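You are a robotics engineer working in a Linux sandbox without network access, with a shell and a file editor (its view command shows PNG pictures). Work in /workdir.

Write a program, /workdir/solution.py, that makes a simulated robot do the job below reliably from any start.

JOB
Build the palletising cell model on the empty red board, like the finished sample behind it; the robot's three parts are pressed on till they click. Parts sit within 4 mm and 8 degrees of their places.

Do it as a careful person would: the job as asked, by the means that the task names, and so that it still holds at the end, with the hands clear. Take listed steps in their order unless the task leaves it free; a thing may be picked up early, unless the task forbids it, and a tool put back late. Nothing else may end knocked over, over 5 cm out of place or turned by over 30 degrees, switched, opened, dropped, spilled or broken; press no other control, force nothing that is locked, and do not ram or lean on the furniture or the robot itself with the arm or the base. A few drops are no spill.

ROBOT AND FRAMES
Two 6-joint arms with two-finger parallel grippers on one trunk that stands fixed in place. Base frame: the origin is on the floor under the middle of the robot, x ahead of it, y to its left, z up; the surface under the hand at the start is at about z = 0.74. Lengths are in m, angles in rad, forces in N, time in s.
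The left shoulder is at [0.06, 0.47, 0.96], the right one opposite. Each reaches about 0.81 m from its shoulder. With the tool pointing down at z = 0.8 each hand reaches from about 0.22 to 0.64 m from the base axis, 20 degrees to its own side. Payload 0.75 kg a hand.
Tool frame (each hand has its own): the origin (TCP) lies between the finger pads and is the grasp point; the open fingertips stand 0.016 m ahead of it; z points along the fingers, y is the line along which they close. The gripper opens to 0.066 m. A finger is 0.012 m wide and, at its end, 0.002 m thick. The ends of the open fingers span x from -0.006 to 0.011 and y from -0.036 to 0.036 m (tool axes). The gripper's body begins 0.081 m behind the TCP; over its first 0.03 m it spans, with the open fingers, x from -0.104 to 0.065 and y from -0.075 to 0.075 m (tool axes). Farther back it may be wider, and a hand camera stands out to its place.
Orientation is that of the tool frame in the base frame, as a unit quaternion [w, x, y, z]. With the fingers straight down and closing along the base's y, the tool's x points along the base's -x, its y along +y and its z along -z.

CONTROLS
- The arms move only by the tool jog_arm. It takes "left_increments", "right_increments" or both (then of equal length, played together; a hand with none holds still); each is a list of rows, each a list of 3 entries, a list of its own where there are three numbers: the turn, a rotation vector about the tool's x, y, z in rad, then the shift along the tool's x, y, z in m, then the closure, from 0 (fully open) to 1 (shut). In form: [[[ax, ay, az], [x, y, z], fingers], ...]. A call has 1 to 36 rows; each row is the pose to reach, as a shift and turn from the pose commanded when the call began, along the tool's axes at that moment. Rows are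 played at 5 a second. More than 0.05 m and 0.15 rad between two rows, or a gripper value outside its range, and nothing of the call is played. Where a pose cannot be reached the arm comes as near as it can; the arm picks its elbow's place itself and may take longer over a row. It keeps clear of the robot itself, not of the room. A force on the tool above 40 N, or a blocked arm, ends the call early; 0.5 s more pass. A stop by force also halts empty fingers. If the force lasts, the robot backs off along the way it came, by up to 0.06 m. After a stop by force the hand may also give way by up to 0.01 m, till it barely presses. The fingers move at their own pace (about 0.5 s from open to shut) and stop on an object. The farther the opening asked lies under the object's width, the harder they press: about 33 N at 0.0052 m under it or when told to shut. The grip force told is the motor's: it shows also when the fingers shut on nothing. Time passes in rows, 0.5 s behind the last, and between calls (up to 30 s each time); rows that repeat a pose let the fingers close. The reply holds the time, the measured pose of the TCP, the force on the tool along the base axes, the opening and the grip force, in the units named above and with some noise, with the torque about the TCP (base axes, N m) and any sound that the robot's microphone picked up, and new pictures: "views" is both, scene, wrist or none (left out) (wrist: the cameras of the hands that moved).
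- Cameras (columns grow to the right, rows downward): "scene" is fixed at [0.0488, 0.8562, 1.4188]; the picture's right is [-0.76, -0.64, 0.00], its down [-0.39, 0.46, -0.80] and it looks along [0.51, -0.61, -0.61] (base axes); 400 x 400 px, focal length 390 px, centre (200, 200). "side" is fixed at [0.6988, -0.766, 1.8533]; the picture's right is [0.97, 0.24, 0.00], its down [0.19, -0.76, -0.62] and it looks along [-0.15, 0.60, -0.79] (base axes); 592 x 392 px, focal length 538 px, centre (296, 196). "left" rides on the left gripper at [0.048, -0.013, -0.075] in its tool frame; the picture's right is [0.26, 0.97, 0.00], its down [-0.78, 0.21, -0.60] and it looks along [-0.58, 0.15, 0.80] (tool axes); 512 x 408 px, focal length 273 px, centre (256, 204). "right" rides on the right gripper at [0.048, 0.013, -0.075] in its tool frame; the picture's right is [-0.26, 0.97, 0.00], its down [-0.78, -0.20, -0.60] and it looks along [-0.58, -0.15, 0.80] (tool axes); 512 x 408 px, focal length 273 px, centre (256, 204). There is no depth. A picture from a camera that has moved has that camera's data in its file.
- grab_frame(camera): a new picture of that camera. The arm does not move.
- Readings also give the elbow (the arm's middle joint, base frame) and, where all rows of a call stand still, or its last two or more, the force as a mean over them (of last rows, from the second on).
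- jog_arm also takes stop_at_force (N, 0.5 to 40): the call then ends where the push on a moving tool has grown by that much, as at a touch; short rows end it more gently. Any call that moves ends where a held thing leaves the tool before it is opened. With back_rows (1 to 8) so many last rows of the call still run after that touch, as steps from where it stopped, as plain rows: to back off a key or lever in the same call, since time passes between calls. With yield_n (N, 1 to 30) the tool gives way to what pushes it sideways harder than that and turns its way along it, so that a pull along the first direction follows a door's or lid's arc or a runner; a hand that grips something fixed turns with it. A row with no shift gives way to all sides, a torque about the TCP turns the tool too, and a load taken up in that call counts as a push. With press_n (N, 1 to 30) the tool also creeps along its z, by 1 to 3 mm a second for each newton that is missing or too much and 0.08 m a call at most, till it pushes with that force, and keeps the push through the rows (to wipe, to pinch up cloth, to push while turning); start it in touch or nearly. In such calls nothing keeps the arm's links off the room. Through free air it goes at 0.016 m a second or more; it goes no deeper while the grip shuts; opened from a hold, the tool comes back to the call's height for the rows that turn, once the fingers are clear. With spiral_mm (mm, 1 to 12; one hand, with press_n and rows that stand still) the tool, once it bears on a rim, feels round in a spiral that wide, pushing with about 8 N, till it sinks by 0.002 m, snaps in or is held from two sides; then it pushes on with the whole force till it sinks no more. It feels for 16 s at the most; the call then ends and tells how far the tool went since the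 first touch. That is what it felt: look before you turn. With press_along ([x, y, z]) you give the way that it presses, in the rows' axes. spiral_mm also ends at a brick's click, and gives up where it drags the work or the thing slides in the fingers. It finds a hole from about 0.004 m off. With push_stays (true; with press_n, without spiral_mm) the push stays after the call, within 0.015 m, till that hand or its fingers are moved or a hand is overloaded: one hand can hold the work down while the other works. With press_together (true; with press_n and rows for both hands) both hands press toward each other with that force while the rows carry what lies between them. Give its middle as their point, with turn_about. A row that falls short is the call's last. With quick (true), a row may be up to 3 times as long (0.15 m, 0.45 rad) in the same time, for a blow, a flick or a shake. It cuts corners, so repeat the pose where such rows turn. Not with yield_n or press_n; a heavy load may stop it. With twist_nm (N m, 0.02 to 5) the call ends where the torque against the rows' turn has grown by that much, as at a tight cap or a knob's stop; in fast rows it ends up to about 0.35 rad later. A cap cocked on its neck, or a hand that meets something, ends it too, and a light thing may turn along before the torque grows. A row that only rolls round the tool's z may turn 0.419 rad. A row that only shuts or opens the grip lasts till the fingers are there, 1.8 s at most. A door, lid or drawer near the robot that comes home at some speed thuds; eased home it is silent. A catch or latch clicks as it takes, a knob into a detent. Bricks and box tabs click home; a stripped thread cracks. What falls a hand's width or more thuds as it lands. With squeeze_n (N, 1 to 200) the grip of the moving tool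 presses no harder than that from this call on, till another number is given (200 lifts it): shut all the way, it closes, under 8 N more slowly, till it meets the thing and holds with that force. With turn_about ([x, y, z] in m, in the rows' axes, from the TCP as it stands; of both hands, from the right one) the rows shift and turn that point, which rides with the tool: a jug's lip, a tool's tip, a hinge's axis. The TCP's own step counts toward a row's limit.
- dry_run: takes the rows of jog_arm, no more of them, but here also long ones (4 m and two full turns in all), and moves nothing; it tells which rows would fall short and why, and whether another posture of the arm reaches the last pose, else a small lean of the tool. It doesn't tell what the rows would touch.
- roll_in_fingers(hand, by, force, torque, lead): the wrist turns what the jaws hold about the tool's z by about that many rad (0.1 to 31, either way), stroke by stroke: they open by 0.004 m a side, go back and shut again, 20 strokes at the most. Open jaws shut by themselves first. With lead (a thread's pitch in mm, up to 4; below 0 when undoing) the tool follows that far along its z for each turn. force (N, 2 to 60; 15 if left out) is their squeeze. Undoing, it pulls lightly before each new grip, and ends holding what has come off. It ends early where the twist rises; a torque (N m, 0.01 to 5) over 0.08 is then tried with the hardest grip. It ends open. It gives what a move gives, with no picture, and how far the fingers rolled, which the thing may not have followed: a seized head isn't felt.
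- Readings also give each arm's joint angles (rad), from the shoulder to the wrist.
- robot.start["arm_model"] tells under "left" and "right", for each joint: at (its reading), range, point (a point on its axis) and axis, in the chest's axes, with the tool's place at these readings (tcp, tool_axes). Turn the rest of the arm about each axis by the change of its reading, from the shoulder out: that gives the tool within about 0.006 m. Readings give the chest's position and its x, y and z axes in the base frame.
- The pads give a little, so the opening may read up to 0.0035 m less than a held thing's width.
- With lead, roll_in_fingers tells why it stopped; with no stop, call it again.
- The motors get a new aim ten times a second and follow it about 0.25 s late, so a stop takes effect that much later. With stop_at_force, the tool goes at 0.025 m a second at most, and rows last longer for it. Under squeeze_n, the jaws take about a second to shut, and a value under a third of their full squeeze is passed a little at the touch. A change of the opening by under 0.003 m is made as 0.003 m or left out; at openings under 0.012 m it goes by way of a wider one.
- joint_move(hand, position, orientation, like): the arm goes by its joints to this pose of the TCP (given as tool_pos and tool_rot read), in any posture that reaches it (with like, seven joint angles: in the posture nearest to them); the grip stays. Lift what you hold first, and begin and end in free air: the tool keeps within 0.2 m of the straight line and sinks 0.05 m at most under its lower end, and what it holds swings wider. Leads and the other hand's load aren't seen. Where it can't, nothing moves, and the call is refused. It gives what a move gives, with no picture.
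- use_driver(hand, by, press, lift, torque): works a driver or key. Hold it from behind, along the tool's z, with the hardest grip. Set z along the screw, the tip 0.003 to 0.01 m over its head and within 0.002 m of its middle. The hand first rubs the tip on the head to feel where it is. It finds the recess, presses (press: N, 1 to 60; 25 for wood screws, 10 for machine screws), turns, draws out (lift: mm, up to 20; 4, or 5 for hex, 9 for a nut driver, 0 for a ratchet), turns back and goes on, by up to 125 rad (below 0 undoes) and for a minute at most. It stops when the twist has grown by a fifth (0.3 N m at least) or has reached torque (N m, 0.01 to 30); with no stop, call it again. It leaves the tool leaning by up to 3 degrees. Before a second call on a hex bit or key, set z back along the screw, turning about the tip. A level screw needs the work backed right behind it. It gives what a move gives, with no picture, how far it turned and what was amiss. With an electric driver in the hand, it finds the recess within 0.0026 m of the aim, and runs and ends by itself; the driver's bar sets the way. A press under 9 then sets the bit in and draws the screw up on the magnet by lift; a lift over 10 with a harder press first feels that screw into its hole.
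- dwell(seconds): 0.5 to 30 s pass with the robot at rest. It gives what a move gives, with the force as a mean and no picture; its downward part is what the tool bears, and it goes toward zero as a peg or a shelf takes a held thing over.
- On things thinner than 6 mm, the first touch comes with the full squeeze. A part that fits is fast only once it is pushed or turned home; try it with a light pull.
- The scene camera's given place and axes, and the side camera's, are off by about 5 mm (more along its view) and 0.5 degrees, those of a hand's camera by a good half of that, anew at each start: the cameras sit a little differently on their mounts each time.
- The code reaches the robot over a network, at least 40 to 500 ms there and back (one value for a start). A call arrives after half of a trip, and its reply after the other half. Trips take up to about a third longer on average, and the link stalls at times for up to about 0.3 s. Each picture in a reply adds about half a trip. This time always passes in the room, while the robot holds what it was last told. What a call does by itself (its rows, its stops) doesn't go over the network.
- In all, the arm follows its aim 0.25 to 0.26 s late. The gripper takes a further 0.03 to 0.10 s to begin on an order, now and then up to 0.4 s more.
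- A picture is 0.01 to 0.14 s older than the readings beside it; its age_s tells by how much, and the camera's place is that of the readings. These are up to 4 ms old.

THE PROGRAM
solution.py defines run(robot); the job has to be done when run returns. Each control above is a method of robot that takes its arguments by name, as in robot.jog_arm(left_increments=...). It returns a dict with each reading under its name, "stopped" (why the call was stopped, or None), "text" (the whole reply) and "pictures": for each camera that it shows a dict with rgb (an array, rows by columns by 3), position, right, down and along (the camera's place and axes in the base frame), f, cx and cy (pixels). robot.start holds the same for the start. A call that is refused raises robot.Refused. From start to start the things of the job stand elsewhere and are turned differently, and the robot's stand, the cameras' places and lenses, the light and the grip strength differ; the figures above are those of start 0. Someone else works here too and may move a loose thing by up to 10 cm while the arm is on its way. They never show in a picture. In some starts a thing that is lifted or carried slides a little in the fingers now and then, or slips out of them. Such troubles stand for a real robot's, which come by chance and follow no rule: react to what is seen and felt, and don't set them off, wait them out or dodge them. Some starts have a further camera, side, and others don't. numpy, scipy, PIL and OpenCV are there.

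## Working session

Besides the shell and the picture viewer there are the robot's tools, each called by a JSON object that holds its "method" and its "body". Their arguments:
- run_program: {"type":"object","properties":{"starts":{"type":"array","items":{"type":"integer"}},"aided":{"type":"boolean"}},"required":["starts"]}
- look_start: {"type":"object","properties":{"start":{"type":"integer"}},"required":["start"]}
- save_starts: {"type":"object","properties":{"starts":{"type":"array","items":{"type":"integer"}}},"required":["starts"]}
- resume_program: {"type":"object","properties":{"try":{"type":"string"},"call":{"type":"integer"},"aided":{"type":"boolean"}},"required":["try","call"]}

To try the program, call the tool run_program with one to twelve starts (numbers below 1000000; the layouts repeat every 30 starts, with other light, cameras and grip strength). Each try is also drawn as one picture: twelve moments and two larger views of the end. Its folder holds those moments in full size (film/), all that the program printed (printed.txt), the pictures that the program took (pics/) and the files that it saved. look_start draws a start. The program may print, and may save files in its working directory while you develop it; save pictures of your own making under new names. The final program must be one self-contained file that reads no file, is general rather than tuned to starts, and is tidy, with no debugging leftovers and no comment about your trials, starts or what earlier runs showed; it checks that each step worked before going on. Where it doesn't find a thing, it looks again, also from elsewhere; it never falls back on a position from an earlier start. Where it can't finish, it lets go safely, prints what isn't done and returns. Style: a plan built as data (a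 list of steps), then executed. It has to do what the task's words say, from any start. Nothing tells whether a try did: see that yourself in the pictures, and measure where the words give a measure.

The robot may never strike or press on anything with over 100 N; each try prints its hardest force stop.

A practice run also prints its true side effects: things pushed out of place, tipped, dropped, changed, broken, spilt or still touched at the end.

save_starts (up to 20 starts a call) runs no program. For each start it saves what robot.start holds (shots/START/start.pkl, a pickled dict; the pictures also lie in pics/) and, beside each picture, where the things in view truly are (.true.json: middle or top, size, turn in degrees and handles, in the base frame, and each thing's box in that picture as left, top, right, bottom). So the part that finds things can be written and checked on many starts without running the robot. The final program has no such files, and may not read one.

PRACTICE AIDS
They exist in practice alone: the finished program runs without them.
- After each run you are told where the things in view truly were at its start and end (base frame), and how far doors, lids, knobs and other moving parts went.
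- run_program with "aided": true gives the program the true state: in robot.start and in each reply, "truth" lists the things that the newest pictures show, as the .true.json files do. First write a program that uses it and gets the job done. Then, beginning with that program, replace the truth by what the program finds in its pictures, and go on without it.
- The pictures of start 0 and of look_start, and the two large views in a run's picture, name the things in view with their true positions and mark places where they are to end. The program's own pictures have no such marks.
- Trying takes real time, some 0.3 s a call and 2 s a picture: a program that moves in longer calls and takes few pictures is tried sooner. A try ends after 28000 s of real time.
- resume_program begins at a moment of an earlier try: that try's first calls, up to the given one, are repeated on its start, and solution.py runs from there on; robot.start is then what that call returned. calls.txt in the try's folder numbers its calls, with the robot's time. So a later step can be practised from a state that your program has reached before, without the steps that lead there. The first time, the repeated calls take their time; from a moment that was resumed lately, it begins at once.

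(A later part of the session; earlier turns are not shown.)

```bash
cd /workdir; cat src/h_kinds.py src/i_room.py src/j_routes.py
```

```text
# ---------------------------------------------------------------- how each kind of part is held and where it goes

FINGER_ROOM = 0.014
FINGERTIP = np.array([(8.76, 0, 15.55), (-1.18, 0, 15.55)]) * MM


def pinch(centre, closing, width, cost=0.0, floor=None):
    """Where the pads may hold a part (mm), and how poor a hold that is.

    A floor (its normal, and how far beyond the centre it lies) keeps the fingertips from going farther.
    """
    return np.array(centre) * MM, unit(np.array(closing, float)), width * MM, cost, floor


class Kind:
    """A kind of thing: its shape, the turns that leave it the same, how it rests and how it is held."""

    def __init__(self, name, pieces, paint, spins=1, pinches=(), lying=(), look_alikes=1):
        self.name, self.paint, self.pinches = name, PAINT[paint], pinches
        self.pieces, self.shape = pieces, Shape(pieces)
        self.spins = np.array([at(yaw=360 * i / spins) for i in range(spins)])
        self.look_alikes = [at(yaw=360 * i / look_alikes) for i in range(look_alikes)]
        self.round = spins > 4
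        self.first_rests = (1, 2) if name.endswith("arm") else (0,)
        self.stands = name in ("wheel", "pallet", "cabinet", "base", "upper arm")
        self.rests = [self.rest_on(np.array(down, float)) for down in (-Z, *lying)]
        self.steady = self.rests[:self.stands] + self.rests[1:] * (name in ("cabinet", "forearm")) + self.rests[1:3] * (name == "upper arm")

    def rest_on(self, down):
        """The pose in which it lies on level ground, on the face of its hull nearest to that side."""
        faces = ConvexHull(self.shape.corners).equations
        weights = [ConvexHull(piece).volume for piece in self.shape.pieces]
        mass = np.average([piece.mean(0) for piece in self.shape.pieces], 0, weights)
        faces = faces[faces[:, :3] @ down > math.cos(20 * DEG)]
        face = faces[np.argmax(faces[:, :3] @ mass + faces[:, 3] + 0.02 * faces[:, :3] @ down)]
        return pose(turn_onto(face[:3], -Z), (0, 0, -face[3]))

    def skin(self):
        return self.shape.skin(0.004)

    def load(self):
        return self.shape.skin(0.008)

    def grasps(self):
        """Tool poses in the part's frame at which nothing but the pads touches it, with their widths and costs."""
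        found = []
        for centre, closing, width, cost, floor in self.pinches:
            down = -X if abs(closing[2]) > 0.9 else unit(closing * closing[2] - Z)
            for y, angle in itertools.product((closing, -closing)[:1 if self.round else 2], range(0, 360, 10)):
                z = rot(y * angle * DEG) @ down
                R = np.array([np.cross(y, z), y, z]).T
                tool = pose(R, centre - R @ PAD)
                if floor:
                    inward = floor[0] * np.sign(floor[0] @ z)
                    if inward @ z < 0.6:
                        continue
                    tool = shifted(tool, z * (floor[1] * MM - ((apply(tool, FINGERTIP) - centre) @ inward).max()) / (inward @ z))
                x, across_pads, behind = (FINGERTIP[0, 2] * Z - apply(inv(tool), self.skin)).T * [[-1], [1], [1]]
                beyond = np.abs(across_pads) - width / 2
                in_the_fingers_way = ((behind > 0) & (x < 0.009 + 0.2 * behind) & (x > -0.001 - 0.35 * behind)
                                      & (beyond > 0.0009) & (beyond < 0.012 + 0.35 * behind))
                if not (in_the_fingers_way | (behind > 0.0765)).any():
                    found.append((tool, width, cost))
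        return found


def spokes(z, width, cost=0.0):
    return [pinch((0, 0, z), rot_z(a * DEG)[:, 0], width, cost) for a in range(0, 180, 15)]


BEAM = (0.982, 0, 0.191)
KINDS = {kind.name: kind for kind in (
    Kind("board", BOARD, "red"),
    Kind("fence rack", FENCE_RACK, "slate", 2),
    Kind("rod rack", ROD_RACK, "slate", 2),
    Kind("wheel", WHEEL, "cheese", 24, [pinch((0, 0, 13), Y, 41), pinch((0, 0, 16), Y, 41, 0.5),
                                        pinch((8, 0, 12), Z, 24, 1.5)], [X]),
    Kind("post", POST, "black", 24, [pinch((0, 0, z), Y, 10, cost) for z, cost in (
        (95, 0.3), (88, 0), (70, 0), (50, 0), (30, 0.3), (12, 0.5))]
         + [pinch((0, 0, z), Y, 10, 1.5, (X, 3.2)) for z in (82, 55, 25)], [X]),
    Kind("beacon", BEACON, "white", 24, [pinch((0, 0, 90), Y, 15), pinch((0, 0, 78), Y, 15)] + [
        pinch((0, 0, z), Y, 12.2, 0.3) for z in (50, 32, 14)]
         + [pinch((0, 0, 82), Y, 15, 1.5, (X, 5)), pinch((0, 0, 45), Y, 12.2, 1.5, (X, 4.5))], [X]),
    Kind("pallet", PALLET, "black", 2, [pinch((0, y, z), X, 56, abs(y) / 60 + (z - 12) / 8)
                                        for y in (0, -20, 20, -38, 38) for z in (12, 15)]
         + [pinch((x, y, 7.8), Z, 16, 1.5) for x, y in ((18, 0), (0, 38))], [X, Y]),
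    Kind("fence", FENCE, "yellow", 2, [pinch((x, 0, z), Y, 9, cost) for x, z, cost in (
        (0, 75, 0), (-18, 75, 0.1), (18, 75, 0.1), (-34, 75, 0.2), (34, 75, 0.2), (-35, 55, 0.4), (35, 55, 0.4),
        (-35, 32, 0.5), (35, 32, 0.5), (-33, 9, 0.5), (33, 9, 0.5), (0, 8, 0.5))]
         + [pinch((35.6, 0, z), X, 6.8, 2.5, (Y, -1)) for z in (41, 59)] + [pinch((0, 0, 77), Z, 9.9, 3, (Y, -1))], [Y]),
    Kind("cabinet", CABINET, "grey", 1, [pinch((x, 0, z), Y, 32, abs(x) / 60) for x in (0, -14, 14) for z in (72, 45, 16)]
         + [pinch((0, 0, z), X, 50, 0.2) for z in (72, 45, 16)], [X, -X, Y, -Y, Z], 2),
    Kind("base", BASE, "black", 1, spokes(27, 39.6) + [
        pinch((0, 0, 43), axis, 16, 0.8) for axis in (X, Y)] + [
        pinch((0, 0, 9), axis, 46, 1.0) for axis in (X, Y)], [X, -X, Y, -Y], 4),
    Kind("upper arm", UPPER_ARM, "cream", 1, [
        pinch((0, 0, 40), Y, 34, 0.2), pinch((-2, 0, 66), Y, 19.6), pinch((-4, 0, 82), Y, 19.6, 0.1),
        pinch((-6, 0, 93), Y, 19.6, 0.3), pinch((-2.7, 0, 65), BEAM, 22.6, 0.2), pinch((-5.6, 0, 80), BEAM, 22.6, 0.2),
        pinch((-7.9, 0, 92), BEAM, 22.6, 0.4),
        pinch((0, 0, 6), Y, 31, 0.6)] + spokes(18.3, 38.2, 0.5)[::2], [Y, -Y, X, -X]),
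    Kind("forearm", FOREARM, "cream", 1, [
        pinch((0, 0, 30.3), Y, 28.8), pinch((0, 0, 7), Y, 23.2, 0.6)] + [
        pinch((x, 0, 40.5), Y, 15.4, x / 100) for x in (48, 70, 95)] + [
        pinch((x, 0, z), (-0.03, 0, 1), width, x / 100) for x, z, width in ((48, 40.2, 15.4), (70, 40.8, 14.4), (95, 41.5, 13.3))],
        [Y, -Y, Z]),
)}

Step = namedtuple("Step", "name kind seat depth after clicks aside", defaults=((), False, (0, 0, 0)))
BASE_HEIGHT, UPPER_ARM_HEIGHT = 36.0, 102.0
UPPER_ARM_SEAT = at(*BASE_SEAT, DECK + BASE_HEIGHT)
PLAN = (
    [Step(f"magazine wheel {i + 1}", "wheel", at(*MAGAZINE, DECK + 14 + 24 * i), 0.0, (f"magazine wheel {i}",)[:i])
       for i in range(3)]
    + [Step(f"post {i + 1}", "post", at(*seat, DECK), 0.014, ("magazine wheel 3",), aside=(*(seat - MAGAZINE) * 0.3 * MM, 0))
       for i, seat in enumerate(POST_SEATS)]
    + [Step("pallet", "pallet", at(*PALLET_SEAT, DECK), 0.005)]
    + [Step(f"pallet wheel {i + 1}", "wheel", at(*PALLET_SEAT, DECK + 16) @ at(y=y), 0.0, ("pallet",))
       for i, y in enumerate((24, -24))]
    + [Step("base", "base", at(*BASE_SEAT, DECK), 0.010, clicks=True)]
    + [Step("beacon", "beacon", at(*BEACON_SEAT, DECK), 0.014),
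       Step("cabinet", "cabinet", at(*CABINET_SEAT, DECK), 0.010)]
    + [Step(f"fence {i + 1}", "fence", at(x, y, DECK, yaw), 0.010) for i, (x, y, yaw) in enumerate(FENCE_SEATS)]
    + [Step("upper arm", "upper arm", UPPER_ARM_SEAT, 0.012, ("base",), True),
       Step("forearm", "forearm", UPPER_ARM_SEAT @ at(-9.8, 0, UPPER_ARM_HEIGHT), 0.012, ("upper arm",), True)])
KINDS["sample"] = Kind("sample", moved(BOARD[:2] + PLINTH + [
    piece for step in PLAN for piece in moved(KINDS[step.kind].pieces, step.seat)], at(z=PLINTH_HEIGHT)), "red")
RACKS = {"fence rack": [("fence", slot) for slot in FENCE_RACK_SLOTS],
         "rod rack": list(zip(("post", "post", "post", "beacon"), ROD_RACK_SLOTS))}
LOOSE = ["board", "sample", *RACKS, *["wheel"] * 5, "forearm", "upper arm", "cabinet", "pallet", "base"]


# ---------------------------------------------------------------- room for the hands

def thinned(points, spacing):
    return points[np.unique(np.round(points / spacing), axis=0, return_index=True)[1]]


def spaced(shape, spacing):
    points = shape.skin(spacing)
    return points[shape.distance(points, 0.01) > -1e-4]


BODY = Shape(HAND_BODY)
BODY_POINTS = spaced(BODY, 0.018)
FINGER = Shape(finger_pieces(0)[:2])
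FINGER_POINTS = np.vstack([FINGER.corners[:4], [p for p in spaced(FINGER, 0.005) if p[2] > -0.015],
                           [p for p in spaced(FINGER, 0.009) if p[2] <= -0.015]])
HAND_BALLS = np.array([(0, y, -0.095, 0.042) for y in (-0.05, 0, 0.05)] + [
    (-0.075, 0, -0.106, 0.045), (0.042, 0, -0.103, 0.04), (0, 0, -0.145, 0.055), (0, 0, -0.2, 0.06)])
SURROUNDINGS = Shape(painted("unknown", [box(0, 200, -950, 950, 0, 100), box(950, 1150, -950, 950, 0, 500),
                                        box(0, 1150, 800, 950, 0, 500), box(0, 1150, -950, -800, 0, 500)])), pose(p=TABLE_Z * Z)
UNSEEN = Shape(painted("unknown", [box(0, 1150, -950, 950, 0, 115), box(660, 1150, -450, 450, 0, 270)])), pose(p=TABLE_Z * Z)
MARGINS = ((0.021, 1), (0.012, 10), (0.003, 100))


def opening_for(width):
    return np.minimum(width + FINGER_ROOM, FULL_OPENING)


def finger_points(opening):
    """Points on both fingers, for one opening or many."""
    one = FINGER_POINTS + np.asarray(opening)[..., None, None] / 2 * Y
    return np.concatenate([one, one * [1, -1, 1]], -2)


def apply_all(poses, points):
    return points @ poses[..., :3, :3].swapaxes(-1, -2) + poses[..., None, :3, 3]


def arm_balls(side, tools):
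    """Balls (centre and radius) that cover the hand's body and the forearm, for many tool poses."""
    hand = apply_all(tools, HAND_BALLS[:, :3])
    wrist, top = hand[..., -1, :], shoulder(side)
    out = unit(wrist - top)
    half = np.linalg.norm(wrist - top, axis=-1, keepdims=True) / 2
    elbow = top + half * out + np.sqrt(np.maximum(FORE_LINK ** 2 - half ** 2, 0)) * unit(Z - out * out[..., 2:])
    forearm = wrist[..., None, :] + np.linspace(0.2, 1, 5)[:, None] * (elbow - wrist)[..., None, :]
    return np.concatenate([hand, forearm], -2), np.r_[HAND_BALLS[:, 3], [0.05] * 5]


def balls_apart(a, b):
    gaps = np.linalg.norm(a[0][..., :, None, :] - b[0][..., None, :, :], axis=-1) - a[1][:, None] - b[1]
    return gaps.min((-1, -2))


class Relief:
    """The heights of all that stands on the table. What is above it can be reached from straight above."""
    CELL, CORNER, CELLS = 0.0015, np.array([0.1, -0.95]), np.array([700, 1270])

    def __init__(self, scene):
        top = np.zeros(self.CELLS, np.uint16)
        pieces = [apply(T, corners) for shape, T in [SURROUNDINGS, *scene] for corners in shape.pieces]
        for corners in sorted(pieces, key=lambda corners: corners[:, 2].max()):
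            outline_ = np.round((corners[:, :2] - self.CORNER)[:, ::-1] / self.CELL * 8).astype(np.int32)
            height = max(0, round((corners[:, 2].max() - TABLE_Z) * 1e4))
            cv2.fillConvexPoly(top, cv2.convexHull(outline_), height, cv2.LINE_8, 3)
        self.layers = {0: top}

    def grown(self, cells):
        if cells not in self.layers:
            first = max(n for n in self.layers if n < cells)
            layer = self.layers[first]
            for n in range(first, cells):
                layer = cv2.dilate(layer, cv2.getStructuringElement(cv2.MORPH_RECT if n % 2 else cv2.MORPH_CROSS, (3, 3)))
            self.layers[cells] = layer
        return self.layers[cells]

    def gap(self, points, margin):
        """How far the points are above the relief, when that is grown sideways by the margin."""
        cells = np.clip(((points[..., :2] - self.CORNER) / self.CELL + 0.5).astype(int), 0, self.CELLS - 1)
        return points[..., 2] - TABLE_Z - 1e-4 * self.grown(round(margin / self.CELL))[cells[..., 0], cells[..., 1]]

    def body_gap(self, side, tools, margin):
        centres, radii = arm_balls(side, tools)
        under_forearm = self.gap(centres[..., -5:, :], 0.024) - radii[-5:]
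        return np.minimum(self.gap(apply_all(tools, BODY_POINTS), margin).min(-1), under_forearm.min(-1))

    def crowding(self, side, tools, carried):
        """0 where the hand and the points it carries (fingers and load) are well clear, over 100 where they touch."""
        points = apply_all(tools, carried)
        return sum(weight * (np.minimum(self.gap(points, margin).min(-1), self.body_gap(side, tools, margin)) < margin)
                   for margin, weight in MARGINS)


def posture_costs(arm, tools, lenient=False):
    """How awkward each tool pose is for the arm (inf: out of reach), and the joint readings for it."""
    q = arm.calibration.postures(tools)
    room = np.minimum(q - JOINT_LOW, JOINT_HIGH - q).min(-1)
    bend, pitch = q[..., 2] + arm.calibration.state[2] - ELBOW_OFFSET, np.abs(q[..., 4])
    strict = 0.0 if lenient else 1.0
    ok = (room > 0.03 + 0.05 * strict) & (bend > 0.17 + 0.11 * strict) & (pitch > 0.15 + 0.08 * strict)
    cost = (2 * np.maximum(0.25 - room, 0) + 2 * np.maximum(0.6 - bend, 0) + 2 * np.maximum(0.6 - pitch, 0)
            + 0.15 * q[..., 3] ** 2 + 0.02 * q[..., 5] ** 2 + 0.5 * (q[..., 4] < 0))
    for T in arm.mishaps:
        turned, away = (tools[..., :3, :3] * T[:3, :3]).sum((-1, -2)), np.linalg.norm(tools[..., :3, 3] - T[:3, 3], axis=-1)
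        cost += 1.2 * ((turned > 1 + 2 * math.cos(25 * DEG)) & (away < 0.016))[..., None]
    cost = np.where(ok, cost, np.inf)
    best = cost.argmin(-1)
    return cost.min(-1), np.take_along_axis(q, best[..., None, None], -2)[..., 0, :]


def hold_costs(arm, tools, widths, relief, lenient=False):
    """How poor it is to take or let go of a part with the tool at each pose (inf: not possible)."""
    costs = np.full(len(tools), np.inf)
    i = np.flatnonzero((tools[:, 2, 2] < -0.15) & (np.abs(tools[:, 2, 1]) < (0.42 if lenient else 0.3)))
    cost, q = posture_costs(arm, tools[i], lenient)
    higher = tools[i].copy()
    higher[:, 2, 3] += 0.035
    cost_higher, q_higher = posture_costs(arm, higher, True)
    ok = np.isfinite(cost + cost_higher) & (np.abs(q - q_higher).max(-1) < 0.8)
    i, cost = i[ok], cost[ok]
    ok = relief.body_gap(arm.side, tools[i], 0.009 if lenient else 0.012) > (0.003 if lenient else 0.007)
    i, cost = i[ok], cost[ok]
    points = apply_all(tools[i], np.concatenate([finger_points(opening_for(widths[i])), finger_points(widths[i])], -2))
    gap = relief.gap(points, 0.0 if lenient else 0.0015).min(-1)
    tight = 0.6 * (relief.gap(points, 0.0045).min(-1) < 0) + 0.3 * (relief.body_gap(arm.side, tools[i], 0.021) < 0.015)
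    tilt, camera_low = np.arccos(np.minimum(-tools[i, 2, 2], 1)), np.maximum(-tools[i, 2, 0], 0)
    cost += tight + 200 * np.maximum(0.003 - gap, 0) + 0.9 * tilt ** 2 + camera_low + 2 * np.abs(tools[i, 2, 1])
    costs[i] = np.where(gap > (-0.002 if lenient else 0.001), cost, np.inf)
    return costs


def hands_apart(giver, giver_width, taker, taker_width):
    """The least gap between two hands on one part, while one comes and the other goes; fingers count double."""
    T = inv(giver) @ taker
    slides = [T, shifted(T, -0.025 * T[:3, 2]), shifted(T, 0.025 * Z)]
    theirs = np.vstack([finger_points(opening_for(taker_width)), finger_points(taker_width)])
    theirs, body = (np.vstack([apply(S, points) for S in slides]) for points in (theirs, BODY_POINTS))
    tips = [fingers(round(w / MM)) for w in (giver_width, float(opening_for(giver_width)))]
    return min(BODY.distance(np.vstack([theirs, body]), 0.05).min(), tips[1].distance(body, 0.05).min(),
               2 * min(shape.distance(theirs, 0.025).min() for shape in tips))


# ---------------------------------------------------------------- routes: which hand takes a part, how, and by way of what

Hold = namedtuple("Hold", "arm tool width cost")
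Route = namedtuple("Route", "cost hold then", defaults=(None,))
Put = namedtuple("Put", "pose final")
Pass = namedtuple("Pass", "giver_pose taker")
TRANSFER_COST = 2.0


@functools.lru_cache(maxsize=None)
def meeting_poses(side):
    """Poses of a hand that holds a part out to the other one."""
    return np.array([pose(rot_z((90 * side + turn) * DEG) @ rot_y((90 + dip) * DEG) @ rot_z(roll * DEG), (x, y, z))
                     for x in (0.36, 0.44) for y in (-0.08, 0, 0.08) for z in (0.9, 0.98, 1.06)
                     for turn in range(-75, 31, 15) for turn in [turn * side] for dip in range(-15, 76, 15)
                     for roll in range(0, 360, 30)])


class Router:
    """Finds the cheapest way to bring a part to its place: directly, by way of the table, or from hand to hand."""

    def __init__(self, arms, kind, relief, goal, clicks):
        self.arms, self.kind, self.relief, self.goal, self.clicks = arms, kind, relief, goal, clicks
        self.all_holds = [Hold(arm, *grasp) for arm in arms for grasp in kind.grasps]
        self.meetings = {}

    def rate(self, holds, T, lenient=False):
        """Each hold's cost with the part at T, and the turn of the part that suits it best."""
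        costs, spins = np.full((len(holds), len(self.kind.spins)), np.inf), self.kind.spins
        for arm in self.arms:
            i = [k for k, hold in enumerate(holds) if hold.arm is arm]
            if i:
                tools = T @ spins @ np.array([holds[k].tool for k in i])[:, None]
                widths = np.repeat([holds[k].width for k in i], len(spins))
                costs[i] = hold_costs(arm, tools.reshape(-1, 4, 4), widths, self.relief, lenient).reshape(len(i), -1)
        return costs.min(1), spins[costs.argmin(1)]

    def picks(self, T, lenient=False):
        """The ways to pick the part up at T, best first."""
        costs, spins = self.rate(self.all_holds, T, lenient)
        return sorted([Hold(h.arm, spin @ h.tool, h.width, h.cost + cost)
                       for h, cost, spin in zip(self.all_holds, costs, spins) if cost < np.inf], key=lambda h: h.cost)

    def finishes(self, holds, lenient=False):
        """Routes by which these holds put the part straight in its place."""
        costs, spins = self.rate(holds, shifted(self.goal, 0.002 * Z), lenient)
        if self.clicks:
            off_axis = np.array([norm(apply(hold.tool, PAD)[:2]) for hold in holds])
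            costs = np.where(off_axis < 0.012, 1.5 * costs + 80 * off_axis, np.inf)
        return sorted([Route(h.cost + cost, h, Put(self.goal @ spin, True))
                       for h, cost, spin in zip(holds, costs, spins) if cost < np.inf], key=lambda route: route.cost)

    def spots(self, rests):
        """Free and level places between the arms at which the part can be left in one of these rests."""
        places = [(x, y, TABLE_Z) for x in np.arange(0.33, 0.6, 0.015) for y in np.arange(-0.21, 0.22, 0.015)]
        places = np.array(sorted(places, key=lambda p: math.hypot(p[0] - 0.06, abs(p[1]) + 0.47)))
        found = []
        for rest, yaw in itertools.product(rests, range(0, 1 if self.kind.round else 360 // len(self.kind.spins), 30)):
            T = at(yaw=yaw) @ rest
            T = shifted(T, -apply(T, self.kind.shape.middle) * [1, 1, 0])
            points = places[:, None] + thinned(apply(T, self.kind.load) * [1, 1, 0], 0.008)
            highest, lowest = -self.relief.gap(points, 0.009).min(1), -self.relief.gap(points, 0).max(1)
            taken = []
            for place in (places + highest[:, None] * Z)[(highest - lowest < 0.001) & (highest < DECK * MM + 0.002)]:
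                if len(taken) < (12 if self.kind.round else 3) and all(norm(place - other) > 0.04 for other in taken):
                    taken.append(place)
            found += [shifted(T, place) for place in taken]
        return found

    def anywhere(self, hold):
        """A place at which this hold can leave the part for now, or None."""
        for rests in (self.kind.steady, self.kind.rests):
            costs = [(*self.rate([hold], T, True), T) for T in self.spots(rests)]
            cost, spin, T = min(costs, key=lambda option: option[0][0], default=([np.inf], None, None))
            if cost[0] < np.inf:
                return Put(T @ spin[0], False)
        return None

    def by_table(self, holds, onward, lenient):
        best = Route(np.inf, None)
        holds, onward = varied(holds, 16), varied(onward, 16)
        for T in self.spots(self.kind.steady) if onward else ():
            second = self.rate([route.hold for route in onward], T)[0] + [route.cost for route in onward]
            if second.min() + holds[0].cost + TRANSFER_COST < best.cost:
                first, spins = self.rate(holds, T, lenient)
                first += [hold.cost for hold in holds]
                i, cost = first.argmin(), first.min() + second.min() + TRANSFER_COST
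                if cost < best.cost:
                    best = Route(cost, holds[i], Put(T @ spins[i], False))
        return best

    def meeting(self, giver, taker):
        """The giver's best tool pose for a handover, and its cost."""
        if giver.arm not in self.meetings:
            poses = meeting_poses(giver.arm.side)
            costs = posture_costs(giver.arm, poses)[0] + 3 * (poses[:, 2, 3] - 0.9)
            self.meetings[giver.arm] = poses[costs < 2], costs[costs < 2]
        poses, costs = self.meetings[giver.arm]
        theirs = poses @ (inv(giver.tool) @ taker.tool)
        their_costs, q = posture_costs(taker.arm, theirs)
        costs = costs + their_costs
        carried = np.vstack([finger_points(FULL_OPENING), apply(inv(giver.tool), self.kind.load)])
        for i in np.argsort(costs)[:min(60, np.isfinite(costs).sum())]:
            back, their_back = (T @ pose(p=-0.06 * Z) for T in (poses[i], theirs[i]))
            their_back_cost, back_q = posture_costs(taker.arm, their_back, True)
            mine, others = arm_balls(giver.arm.side, poses[i]), arm_balls(taker.arm.side, theirs[i])
            if (np.isfinite(their_back_cost + posture_costs(giver.arm, back, True)[0]) and np.abs(back_q - q[i]).max() < 1
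                    and balls_apart(mine, (others[0][-6:], others[1][-6:])) > 0.03
                    and balls_apart((mine[0][-6:], mine[1][-6:]), others) > 0.03
                    and not self.relief.crowding(giver.arm.side, np.array([poses[i], back]), carried).any()
                    and not self.relief.crowding(taker.arm.side, np.array([theirs[i], their_back]),
                                                 finger_points(FULL_OPENING)).any()):
                return poses[i], costs[i]
        return None, np.inf

    def by_air(self, holds, onward, lenient, patience=400):
        best = Route(np.inf, None)
        spins = self.kind.spins[::3 if self.kind.round else 1]
        takers = [(route.hold._replace(tool=spin @ route.hold.tool), route.cost) for route in onward for spin in spins]
        if not takers:
            return best
        a, b = np.array([hold.tool for hold in holds]), np.array([hold.tool for hold, _ in takers])
        facing = a[:, :3, 2] @ b[:, :3, 2].T
        apart = np.linalg.norm(apply_all(a, PAD[None]) - apply_all(b, PAD[None])[:, 0], axis=2)
        other = np.array([hold.arm.side for hold in holds])[:, None] != [hold.arm.side for hold, _ in takers]
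        costs = np.add.outer([hold.cost for hold in holds], [cost for _, cost in takers]) + TRANSFER_COST
        costs = np.where(other & (facing < 0.4) & (apart > 0.018), costs + 0.5 * (facing + 1), np.inf)
        order = np.argsort(costs, axis=None)[:min(20000, np.isfinite(costs).sum())]
        for i, j in zip(*np.unravel_index(order, costs.shape)):
            if costs[i, j] + 0.3 > best.cost or patience <= 0:
                break
            giver, taker = holds[i], takers[j][0]
            bodies = [(apply(hold.tool, HAND_BALLS[:, :3]), HAND_BALLS[:, 3]) for hold in (giver, taker)]
            if balls_apart(*bodies) < 0.012:
                continue
            gap, patience = hands_apart(giver.tool, giver.width, taker.tool, taker.width), patience - 1
            if gap > (0.016 if lenient else 0.022):
                T, cost = self.meeting(giver, taker)
                cost, patience = cost + costs[i, j] + 20 * max(0.04 - gap, 0), patience - 8
                if cost < best.cost:
                    best = Route(cost, giver, Pass(T, taker))
        return best

    def route(self, holds, lenient=False):
        """The best route that begins with one of these holds; its cost is inf if there is none."""
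        best = (self.finishes(holds, lenient) + [Route(np.inf, None)])[0]
        if not holds or best.cost < holds[0].cost + TRANSFER_COST + 0.5:
            return best
        onward = self.finishes(self.all_holds)
        options = [best, self.by_table(holds, onward, lenient), self.by_air(holds, onward, lenient)]
        return min(options, key=lambda route: route.cost)


def varied(options, count):
    """The best few holds (or routes) for each arm that are not much alike."""
    chosen = []
    for option in options:
        hold = getattr(option, "hold", option)
        rivals = [h for h in (getattr(o, "hold", o) for o in chosen) if h.arm is hold.arm]
        if len(rivals) < count and all(np.abs(h.tool - hold.tool)[:3].max(0) @ [1, 0, 1, 20] > 0.3 for h in rivals):
            chosen.append(option)
    return chosen
```

```bash
cd /workdir; cat src/k_world.py src/l_mover.py
```

```text
# ---------------------------------------------------------------- the things on the table, as seen

TABLE_X, TABLE_Y = (0.22, 0.95), (-0.72, 0.74)
ON_THE_LEVEL = spread([0.15 * DEG, 0.15 * DEG, 20 * DEG], [0.05, 0.05, 0.2 * MM])
AS_IT_LIES = spread([2 * DEG, 2 * DEG, 20 * DEG], [0.05, 0.05, 1 * MM])
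AS_IT_FELL = spread([8 * DEG, 8 * DEG, 20 * DEG], [0.05, 0.05, 4 * MM])
LEAST_SHARE, FAIR_SHARE, SURE_SHARE = 0.55, 0.7, 0.93
Find = namedtuple("Find", "quality thing view guess cov match")


class Thing(Frame):
    def __init__(self, belief, kind, T=np.eye(4), cov=ON_THE_LEVEL, parent=None):
        super().__init__(belief, T, cov, parent)
        self.kind, self.lost, self.fallen, self.disturbed = kind, parent is None, False, False
        self.evidence, self.hunted, self.or_else = np.zeros(len(kind.look_alikes)), False, []

    @property
    def held(self):
        return isinstance(self.parent, Arm)

    @property
    def middle(self):
        return apply(self.pose, self.kind.shape.middle)

    def slides(self):
        """Twists by about which it may slide, between the pads or on the level."""
        if self.held:
            tool = self.parent.pose
            (a, normal, b), pivot, turn, shift = tool[:3, :3].T, apply(tool, PAD), 9 * DEG, 5 * MM
        else:
            (a, b, normal), pivot, turn, shift = np.eye(3), self.middle, min(6 * DEG, 8 * MM / self.kind.shape.radius), 6 * MM
        return np.array([np.r_[normal, np.cross(pivot - self.pose[:3, 3], normal)] * turn,
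                         np.r_[0, 0, 0, a] * shift, np.r_[0, 0, 0, b] * shift])

    def disturb(self, turn, shift):
        """It may have slid: by about that much, and now and then by far more."""
        slides = self.slides()
        slides *= np.array([[turn / norm(slides[0, :3])], [shift / norm(slides[1])], [shift / norm(slides[2])]])
        self.loosen(slides.T @ slides)
        self.disturbed = True

    @property
    def known(self):
        return not self.lost and getattr(self.parent, "known", True)

    @property
    def way_known(self):
        """Whether it is sure which way round it lies."""
        return len(self.evidence) == 1 or self.evidence[0] > self.evidence[1:].max() + 25


class View(Frame):
    """A picture, with the pose that its camera had and the hands that may show in it."""

    def __init__(self, picture, camera, arms):
        super().__init__(camera.belief, camera.pose, np.zeros((6, 6)), camera)
        self.attach(None)
        self.picture, self.arm = picture, camera.parent
        picture.camera = self.local
        self.hands = [(shape, inv(self.local) @ arm.pose) for arm in arms
                      for shape in (fingers(round(arm.width / MM)), BODY)[:1 if arm is self.arm else 2]]

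    def correct(self, change):
        super().correct(change)
        self.picture.camera = self.local

    def hands_shown(self):
        return [(shape, self.local @ T) for shape, T in self.hands]

    def sees(self, point, scene):
        """Whether the picture shows that point of the table well, with nothing before it."""
        pixel, depth = self.picture.project(point[None])
        return (0.02 < depth[0] < 0.55 and self.picture.inside(pixel, 60)[0]
                and self.picture.cast(pixel, scene + self.hands_shown())[0][0] > depth[0] - 0.04)

    def shows(self, thing, share):
        """Whether more than that share of the thing lies within the picture."""
        pixels, depth = self.picture.project(apply(thing.pose, thing.kind.shape.corners))
        return ((depth > 0.02) & self.picture.inside(pixels)).mean() > share


def in_the_way(picture, shape, T, scene):
    """Those of the scene that may lie before or behind the shape in the picture."""
    def cone(shape, T):
        to = apply(T, shape.middle) - picture.camera[:3, 3]
        return unit(to), math.asin(shape.radius / norm(to)) if shape.radius < norm(to) else math.pi

    way, width = cone(shape, T)
    cones = [cone(*other) for other in scene]
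    return [other for other, (w, a) in zip(scene, cones) if math.acos(min(1, w @ way)) < a + width + 0.1]


class World:
    """Takes pictures, finds the things in them and keeps their poses in step with what is seen."""

    def __init__(self, robot):
        self.belief, self.views, self.cameras = Belief(), [], {}
        self.arms = [Arm(robot, name, self.belief) for name in SIDES]
        self.things = [Thing(self.belief, KINDS[name]) for name in LOOSE]
        self.board = self.things[0]
        in_slot = spread([0.5 * DEG, 0.5 * DEG, 0.5 * DEG], [0.5 * MM, 0.5 * MM, 0.4 * MM])
        self.things += [Thing(self.belief, KINDS[name], slot, in_slot, rack)
                        for rack in self.things for name, slot in RACKS.get(rack.kind.name, ())]

    def mount_camera(self, arm, pictures):
        mount = find_mount(arm.side, pictures)
        self.cameras[arm] = Frame(self.belief, arm.pose @ mount, spread(0.15 * DEG, 0.3 * MM), arm)

    def look(self, arm):
        self.views.append(View(arm.look(), self.cameras[arm], self.arms))
        if len(self.views) > 10:
            self.belief.remove(self.views.pop(0))
        return self.views[-1]

    def other(self, arm):
        return self.arms[arm is self.arms[0]]

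    def carried(self, arm):
        """Points on the fingers and on what they hold, in the tool's frame."""
        return np.vstack([finger_points(arm.width)] + [apply(thing.local, thing.kind.load) for thing in self.riders(arm)])

    def relief(self, but=(), more=()):
        return Relief(self.scene([*but, *(thing for thing in self.things if thing.held)]) + list(more))

    def scene(self, but=()):
        return [(thing.kind.shape, thing.pose) for thing in self.things if thing.known and thing not in but]

    def riders(self, thing):
        return [other for other in self.things if other.parent is thing and not other.lost]

    def slopes_in(self, view, thing):
        return thing.slopes() - slopes_at(view, thing.pose[:3, 3])

    def around(self, thing, view):
        return in_the_way(view.picture, thing.kind.shape, thing.pose, self.scene([thing]) + view.hands_shown())

    def match(self, thing, view, slack=spread(0.2 * DEG, 0.3 * MM), start=None):
        """Fits the thing to the picture, within what is known and the slack."""
        T, shape = thing.pose, thing.kind.shape
        cov = 2 * self.belief.doubt(self.slopes_in(view, thing)) + slack
        distance = max(norm(apply(T, shape.middle) - view.pose[:3, 3]), shape.radius)
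        tilt = cov[0, 0] + cov[1, 1] + (0 if thing.kind.round else cov[2, 2])
        blur = math.sqrt(np.trace(cov[3:, 3:]) + tilt * shape.radius ** 2) * view.picture.f / distance
        around = self.around(thing, view)
        matches = [fit(view.picture, shape, T, cov, around, reach, start) for reach in (3, 6, 12, 24)
                   if reach == 3 or 1.2 * blur < reach <= max(5 * blur, 6) or reach == 24 < blur]
        return max(matches, key=lambda m: m.share - 0.005 * (lambda t: t @ np.linalg.solve(cov, t))(twist_between(T, m.pose)))

    def learn(self, thing, view, match):
        self.belief.learn(self.slopes_in(view, thing), match.info, match.pull)
        if not thing.way_known:
            poses = [thing.pose @ turn for turn in thing.kind.look_alikes]
            thing.evidence += colour_evidence(view.picture, thing.kind.shape, poses, self.around(thing, view))
            best = thing.evidence.argmax()
            thing.turn(thing.kind.look_alikes[best])
            thing.evidence = np.roll(thing.evidence, -best)

    def sight(self, thing, view, may_slide=False):
        """Learns from the picture where the thing is. True: seen; False: not where it should be; None: hidden."""
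        if not (thing.known and view.shows(thing, 0.1)):
            return None
        match = max((self.match(thing, view, start=start) for start in (None, *thing.or_else)), key=lambda m: m.share)
        if match.count < 15:
            return None
        if may_slide and match.share < (SURE_SHARE if thing.disturbed else FAIR_SHARE):
            slides = thing.slides()
            slack = slides.T @ slides + spread(0.3 * DEG, 0.3 * MM)
            slid = max((self.match(thing, view, slack, nudged(thing.pose, twist)) for twist in (np.zeros(6), *slides, *-slides)),
                       key=lambda other: other.share * min(other.count / match.count + 0.2, 1))
            if slid.share > max(match.share + 0.08, LEAST_SHARE + 0.07):
                thing.loosen(slack)
                match = slid
        if match.share > LEAST_SHARE:
            self.learn(thing, view, match)
            thing.disturbed, thing.or_else = False, []
        return match.share > LEAST_SHARE

    def lose(self, thing, fallen=False):
        thing.attach(None)
        thing.lost, thing.fallen = True, thing.fallen or fallen

    def whole(self, thing):
        """The thing's shape with all that rides on it."""
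        riders = [piece for rider in self.riders(thing) for piece in moved(rider.kind.pieces, rider.local)]
        return Shape(thing.kind.pieces + riders) if riders else thing.kind.shape

    def leads(self, view, thing, shape):
        """Patches in the picture that may be this thing, with a measure of how promising they are."""
        picture, found = view.picture, []
        backdrop = Backdrop(picture, self.scene() + view.hands_shown())
        paint = PAINT["yellow"] if PAINT["yellow"] in shape.paint and shape.radius < 0.15 else thing.kind.paint
        for patch in backdrop.blobs(paint):
            place = picture.on_level(patch.mean(0)[None], TABLE_Z + 0.01)[0]
            scale = norm(place - picture.camera[:3, 3]) / picture.f
            area = len(patch) * scale ** 2 / shape.radius ** 2
            margin = shape.radius + shape.high.max()
            if (0.04 < area < 6 and scale < 0.003 and TABLE_X[0] - 0.03 < place[0] < TABLE_X[1] + margin
                    and TABLE_Y[0] < place[1] < TABLE_Y[1]):
                rim = cv2.dilate(cv2.fillPoly(np.zeros_like(backdrop.paints), [cv2.convexHull(patch)], 1), np.ones((11, 11)))
                cut = (rim * backdrop.covered).any() or not picture.inside(patch, 3).all()
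                found.append((min(area, 0.8) / scale * (0.4 if cut else 1), patch))
        return found

    def examine(self, view, thing, shape, patch):
        """The best fit of the lost thing to a patch of the picture."""
        picture, kind = view.picture, thing.kind
        pixel, others = patch.mean(0)[None], self.scene() + view.hands_shown()
        on_deck = self.board.known and (np.abs(apply(inv(self.board.pose), picture.on_level(
            pixel, TABLE_Z + 0.025))[0, :2]) < self.board.kind.shape.high[0, :2]).all()
        level = TABLE_Z + (DECK * MM if on_deck else 0)
        rests = kind.rests if thing.fallen else [kind.rests[i] for i in kind.first_rests]
        guesses = []
        for rest in rests:
            upright = rest[2, 2] > 0.9
            for yaw in range(0, (1 if kind.round else 360 // len(kind.spins)) if upright and shape is kind.shape else 360, 10):
                T = pose(rot_z(yaw * DEG), level * Z) @ rest
                middle = apply(T, shape.middle)
                guesses.append(shifted(T, picture.on_level(pixel, middle[2])[0] - middle))
        size = shape.radius * picture.f / norm(apply(guesses[0], shape.middle) - picture.camera[:3, 3])
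        shrink = 4 if size > 110 else 2 if size > 45 else 1
        backdrop = Backdrop(picture, others, shrink)
        reach = max(0.6 * size, np.abs(patch - pixel).max() - 0.5 * size)
        tried, best = [], Find(0, thing, view, None, None, None)
        scored = backdrop.slide(shape, guesses, int(reach / shrink) + 2)
        for score, _, T in scored:
            if len(tried) == 3 or score < 0.75 * scored[0][0] or score <= 0:
                break
            if any(norm(twist_between(T, U)[:3]) < 25 * DEG for U in tried):
                continue
            tried += [T]
            T = backdrop.slide(shape, [T @ pose(rot(T[2, :3] * a * DEG)) for a in (-4, 0, 4)], 6)[0][2]
            cov = AS_IT_FELL if thing.fallen else ON_THE_LEVEL if T[2, 2] > 0.999 else AS_IT_LIES
            seen = cov + self.belief.doubt(slopes_at(view, T[:3, 3]))
            match = fit(picture, shape, T, seen, in_the_way(picture, shape, T, others), 24 if shrink > 2 else 12)
            colours = (backdrop.slide(shape, [match.pose], 1) + [(0, 0)])[0][1]
            quality = match.share * math.sqrt(max(colours, 0)) * match.count / (match.count + 3)
            if quality > best.quality and self.has_room(thing, shape, match.pose):
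                best = Find(quality, thing, view, T, cov, match)
        return best

    def has_room(self, thing, shape, T):
        """Whether the thing would lie on the table there, and not inside another."""
        x, y, _ = apply(T, shape.middle)
        points = apply(T, (shape.low + shape.high) / 2)
        return (TABLE_X[0] < x < TABLE_X[1] and TABLE_Y[0] < y < TABLE_Y[1]
                and not any((other.distance(apply(inv(U), points), 0.01) < -0.004).mean() > 0.3 for other, U in self.scene()))

    def accept(self, find, views):
        thing = find.thing
        thing.put(find.guess, find.cov)
        thing.lost, thing.evidence[:] = False, 0
        self.learn(thing, find.view, find.match)
        for view in views:
            if view is not find.view:
                self.sight(thing, view)

    def search(self, thing, views, least=0.33):
        """Looks for a lost thing in the pictures; tells whether it was found."""
        shape, finds = self.whole(thing), []
        leads = [(promise, view, patch) for view in views for promise, patch in self.leads(view, thing, shape)]
        for _, view, patch in sorted(leads, key=lambda lead: -lead[0])[:8]:
            finds.append(self.examine(view, thing, shape, patch))
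            if finds[-1].quality > 0.68:
                break
        best = max(finds, key=lambda find: find.quality, default=None)
        if best and best.quality > least:
            self.accept(best, views)
        return not thing.lost


# ---------------------------------------------------------------- getting about

PARK = np.array([0, -0.3, 1.7, 0, 1.6, 0])


@functools.lru_cache(maxsize=None)
def outlooks():
    """Camera poses round a point that show it in the part of the picture which the fingers leave free."""
    sights = [rot_z(bearing * DEG) @ rot_y((90 + dip) * DEG) for bearing in range(0, 360, 20) for dip in range(20, 90, 15)]
    return np.array([[pose(R @ rot_z(roll * DEG) @ rot(-17 * DEG * X), -distance * R[:, 2]) for roll in range(0, 360, 30)]
                     for R in sights for distance in (0.15, 0.2, 0.26, 0.33, 0.42)])


class Mover:
    """Moves one arm about without touching anything, as things stand when it is made."""

    def __init__(self, world, arm, blind=False):
        self.world, self.arm, self.other = world, arm, world.other(arm)
        self.relief = world.relief(more=[UNSEEN] * blind)
        self.carried = world.carried(arm)
        self.few = thinned(self.carried, 0.02)
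        self.other_balls = self.balls(self.other, self.other.pose, thinned(world.carried(self.other), 0.02))

    @staticmethod
    def balls(arm, tools, points):
        centres, radii = arm_balls(arm.side, tools)
        return np.concatenate([centres, apply_all(tools, points)], -2), np.r_[radii, [0.006] * len(points)]

    def apart(self, tools):
        return balls_apart(self.balls(self.arm, tools, self.few), self.other_balls)

    def crowding(self, tools):
        apart = self.apart(tools)
        return self.relief.crowding(self.arm.side, tools, self.carried) + sum(w * (apart < m + 0.005) for m, w in MARGINS)

    def tools_along(self, stops):
        return np.array([self.arm.calibration.tool(q) for a, b in zip(stops, stops[1:]) for q in [a, *joint_line(a, b, 0.05)]])

    def above(self, q, least=0.0):
        """The joint readings at which the hand is clear, as little as may be above where it is at q."""
        calibration, options = self.arm.calibration, []
        T = calibration.tool(q)
        for height in np.arange(0, 0.2, 0.015):
            q = calibration.joints(shifted(T, height * Z), q)
            if height >= least:
                options.append((self.relief.crowding(self.arm.side, shifted(calibration.tool(q), -0.005 * Z), self.carried), height, q))
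                if options[-1][0] == 0:
                    break
        return min(options, key=lambda option: option[:2])[2]

    def rise(self):
        q = self.above(self.arm.q)
        if np.abs(q - self.arm.q).max() > 0.015:
            self.arm.glide(self.arm.calibration.tool(q), 0.02)

    def way_to(self, goal):
        """Joint readings to pass on the way; they are bent away from the straight line till it is clear."""
        start, random = self.arm.q, np.random.default_rng(0)
        ends = self.crowding(self.tools_along([start, start]))[0] + self.crowding(self.tools_along([goal, goal]))[0]

        def rate(stops):
            crowding = self.crowding(self.tools_along([start, *stops, goal]))
            return crowding.sum() + 0.02 * len(crowding), crowding.sum() <= 2 * ends + 2, crowding.max(), stops

        best = rate([])
        for attempt in range(200):
            if best[1]:
                break
            stops = best[3] if len(best[3]) and attempt % 3 else start + np.outer(np.sort(random.random(2)) ** [2, 0.5], goal - start)
            change = random.normal(size=(2, 6)) * [0.2, 0.2, 0.25, 0.2, 0.3, 0.4] - [0, 0.25, 0, 0, 0, 0]
            stops = np.clip(stops + change * random.random((2, 1)) * (0.5 + attempt / 100), JOINT_LOW + 0.3, JOINT_HIGH - 0.05)
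            best = min(best, rate(stops), key=lambda option: option[0])
        if best[2] >= 100 > ends:
            raise Trouble("there is no free way for the arm")
        return [*best[3], goal]

    def make_room(self, *stops):
        """Sends the other hand home if it is idle and near this one's way."""
        if (not self.world.riders(self.other) and np.abs(self.other.q - PARK).max() > 0.1
                and self.apart(self.tools_along([self.arm.q, *stops])).min() < 0.06):
            Mover(self.world, self.other).travel(PARK, False)
            self.__init__(self.world, self.arm)

    def travel(self, goal, first_right=True):
        self.rise()
        if first_right:
            self.make_room(goal)
        for q in self.way_to(goal):
            self.arm.swing(q)
        for thing in self.world.riders(self.arm):
            thing.disturb(0.7 * DEG, 0.5 * MM)

    def joints(self, tool):
        cost, q = posture_costs(self.arm, tool, True)
        if cost == np.inf:
            raise Trouble("that is out of the arm's reach")
        return self.arm.calibration.joints(tool, q)

    def approach(self, tool, least):
        """Goes to a clear place straight above that pose of the tool."""
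        q = self.joints(tool)
        high = self.above(q, least)
        self.make_room(high, q)
        self.travel(high)

    def hidden(self, points, eyes, but):
        """The share of the points that something hides from each eye."""
        scene = self.world.scene(but) + [(shape, self.other.pose) for shape in (BODY, fingers(round(self.other.width / MM)))]
        centres, radii = (values[-6:] for values in arm_balls(self.other.side, self.other.pose))
        shares = []
        for point in points:
            rays, to = eyes - point, centres - point
            along = np.clip(rays @ to.T / (rays ** 2).sum(1, keepdims=True), 0, 1)
            blocked = (np.linalg.norm(along[..., None] * rays[:, None] - to, axis=2) < radii).any(1)
            for shape, T in scene:
                blocked |= shape.cast(apply(inv(T), point), rays @ T[:3, :3])[0] < 1
            shares.append(blocked)
        return np.mean(shares, 0)

    def outlook(self, points, but=(), earlier=(), distance=0.15, dip=35 * DEG, across=0 * Z):
        """The cost and joint readings of the best view of the points, from a new side and across a given direction."""
        centre, cameras = points.mean(0), outlooks().copy()
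        offsets = cameras[:, 0, :3, 3].copy()
        cameras[..., :3, 3] += centre
        tools = cameras @ inv(self.world.cameras[self.arm].local)
        costs, q = posture_costs(self.arm, tools, True)
        view_costs = (8 * np.abs(np.linalg.norm(offsets, axis=1) - distance) + 4 * self.hidden(points, centre + offsets, but)
                      + (np.arcsin(unit(offsets)[:, 2]) - dip) ** 2 + 2 * (unit(offsets) @ across) ** 2
                      + sum(2 * np.maximum(unit(offsets) @ unit(eye - centre), 0) ** 4 for eye in earlier))
        costs = (0.5 * costs + view_costs[:, None] + 0.08 * np.abs(q - self.arm.q).sum(-1)).ravel()
        order = np.argsort(costs)[:np.isfinite(costs).sum()]
        for batch in np.array_split(order, len(order) // 40 + 1):
            poses = tools.reshape(-1, 4, 4)[batch]
            clear = (self.crowding(poses) == 0) & (self.apart(poses) > 0.04)
            if clear.any():
                return costs[batch[clear][0]], q.reshape(-1, 6)[batch[clear][0]]
        return np.inf, None
```

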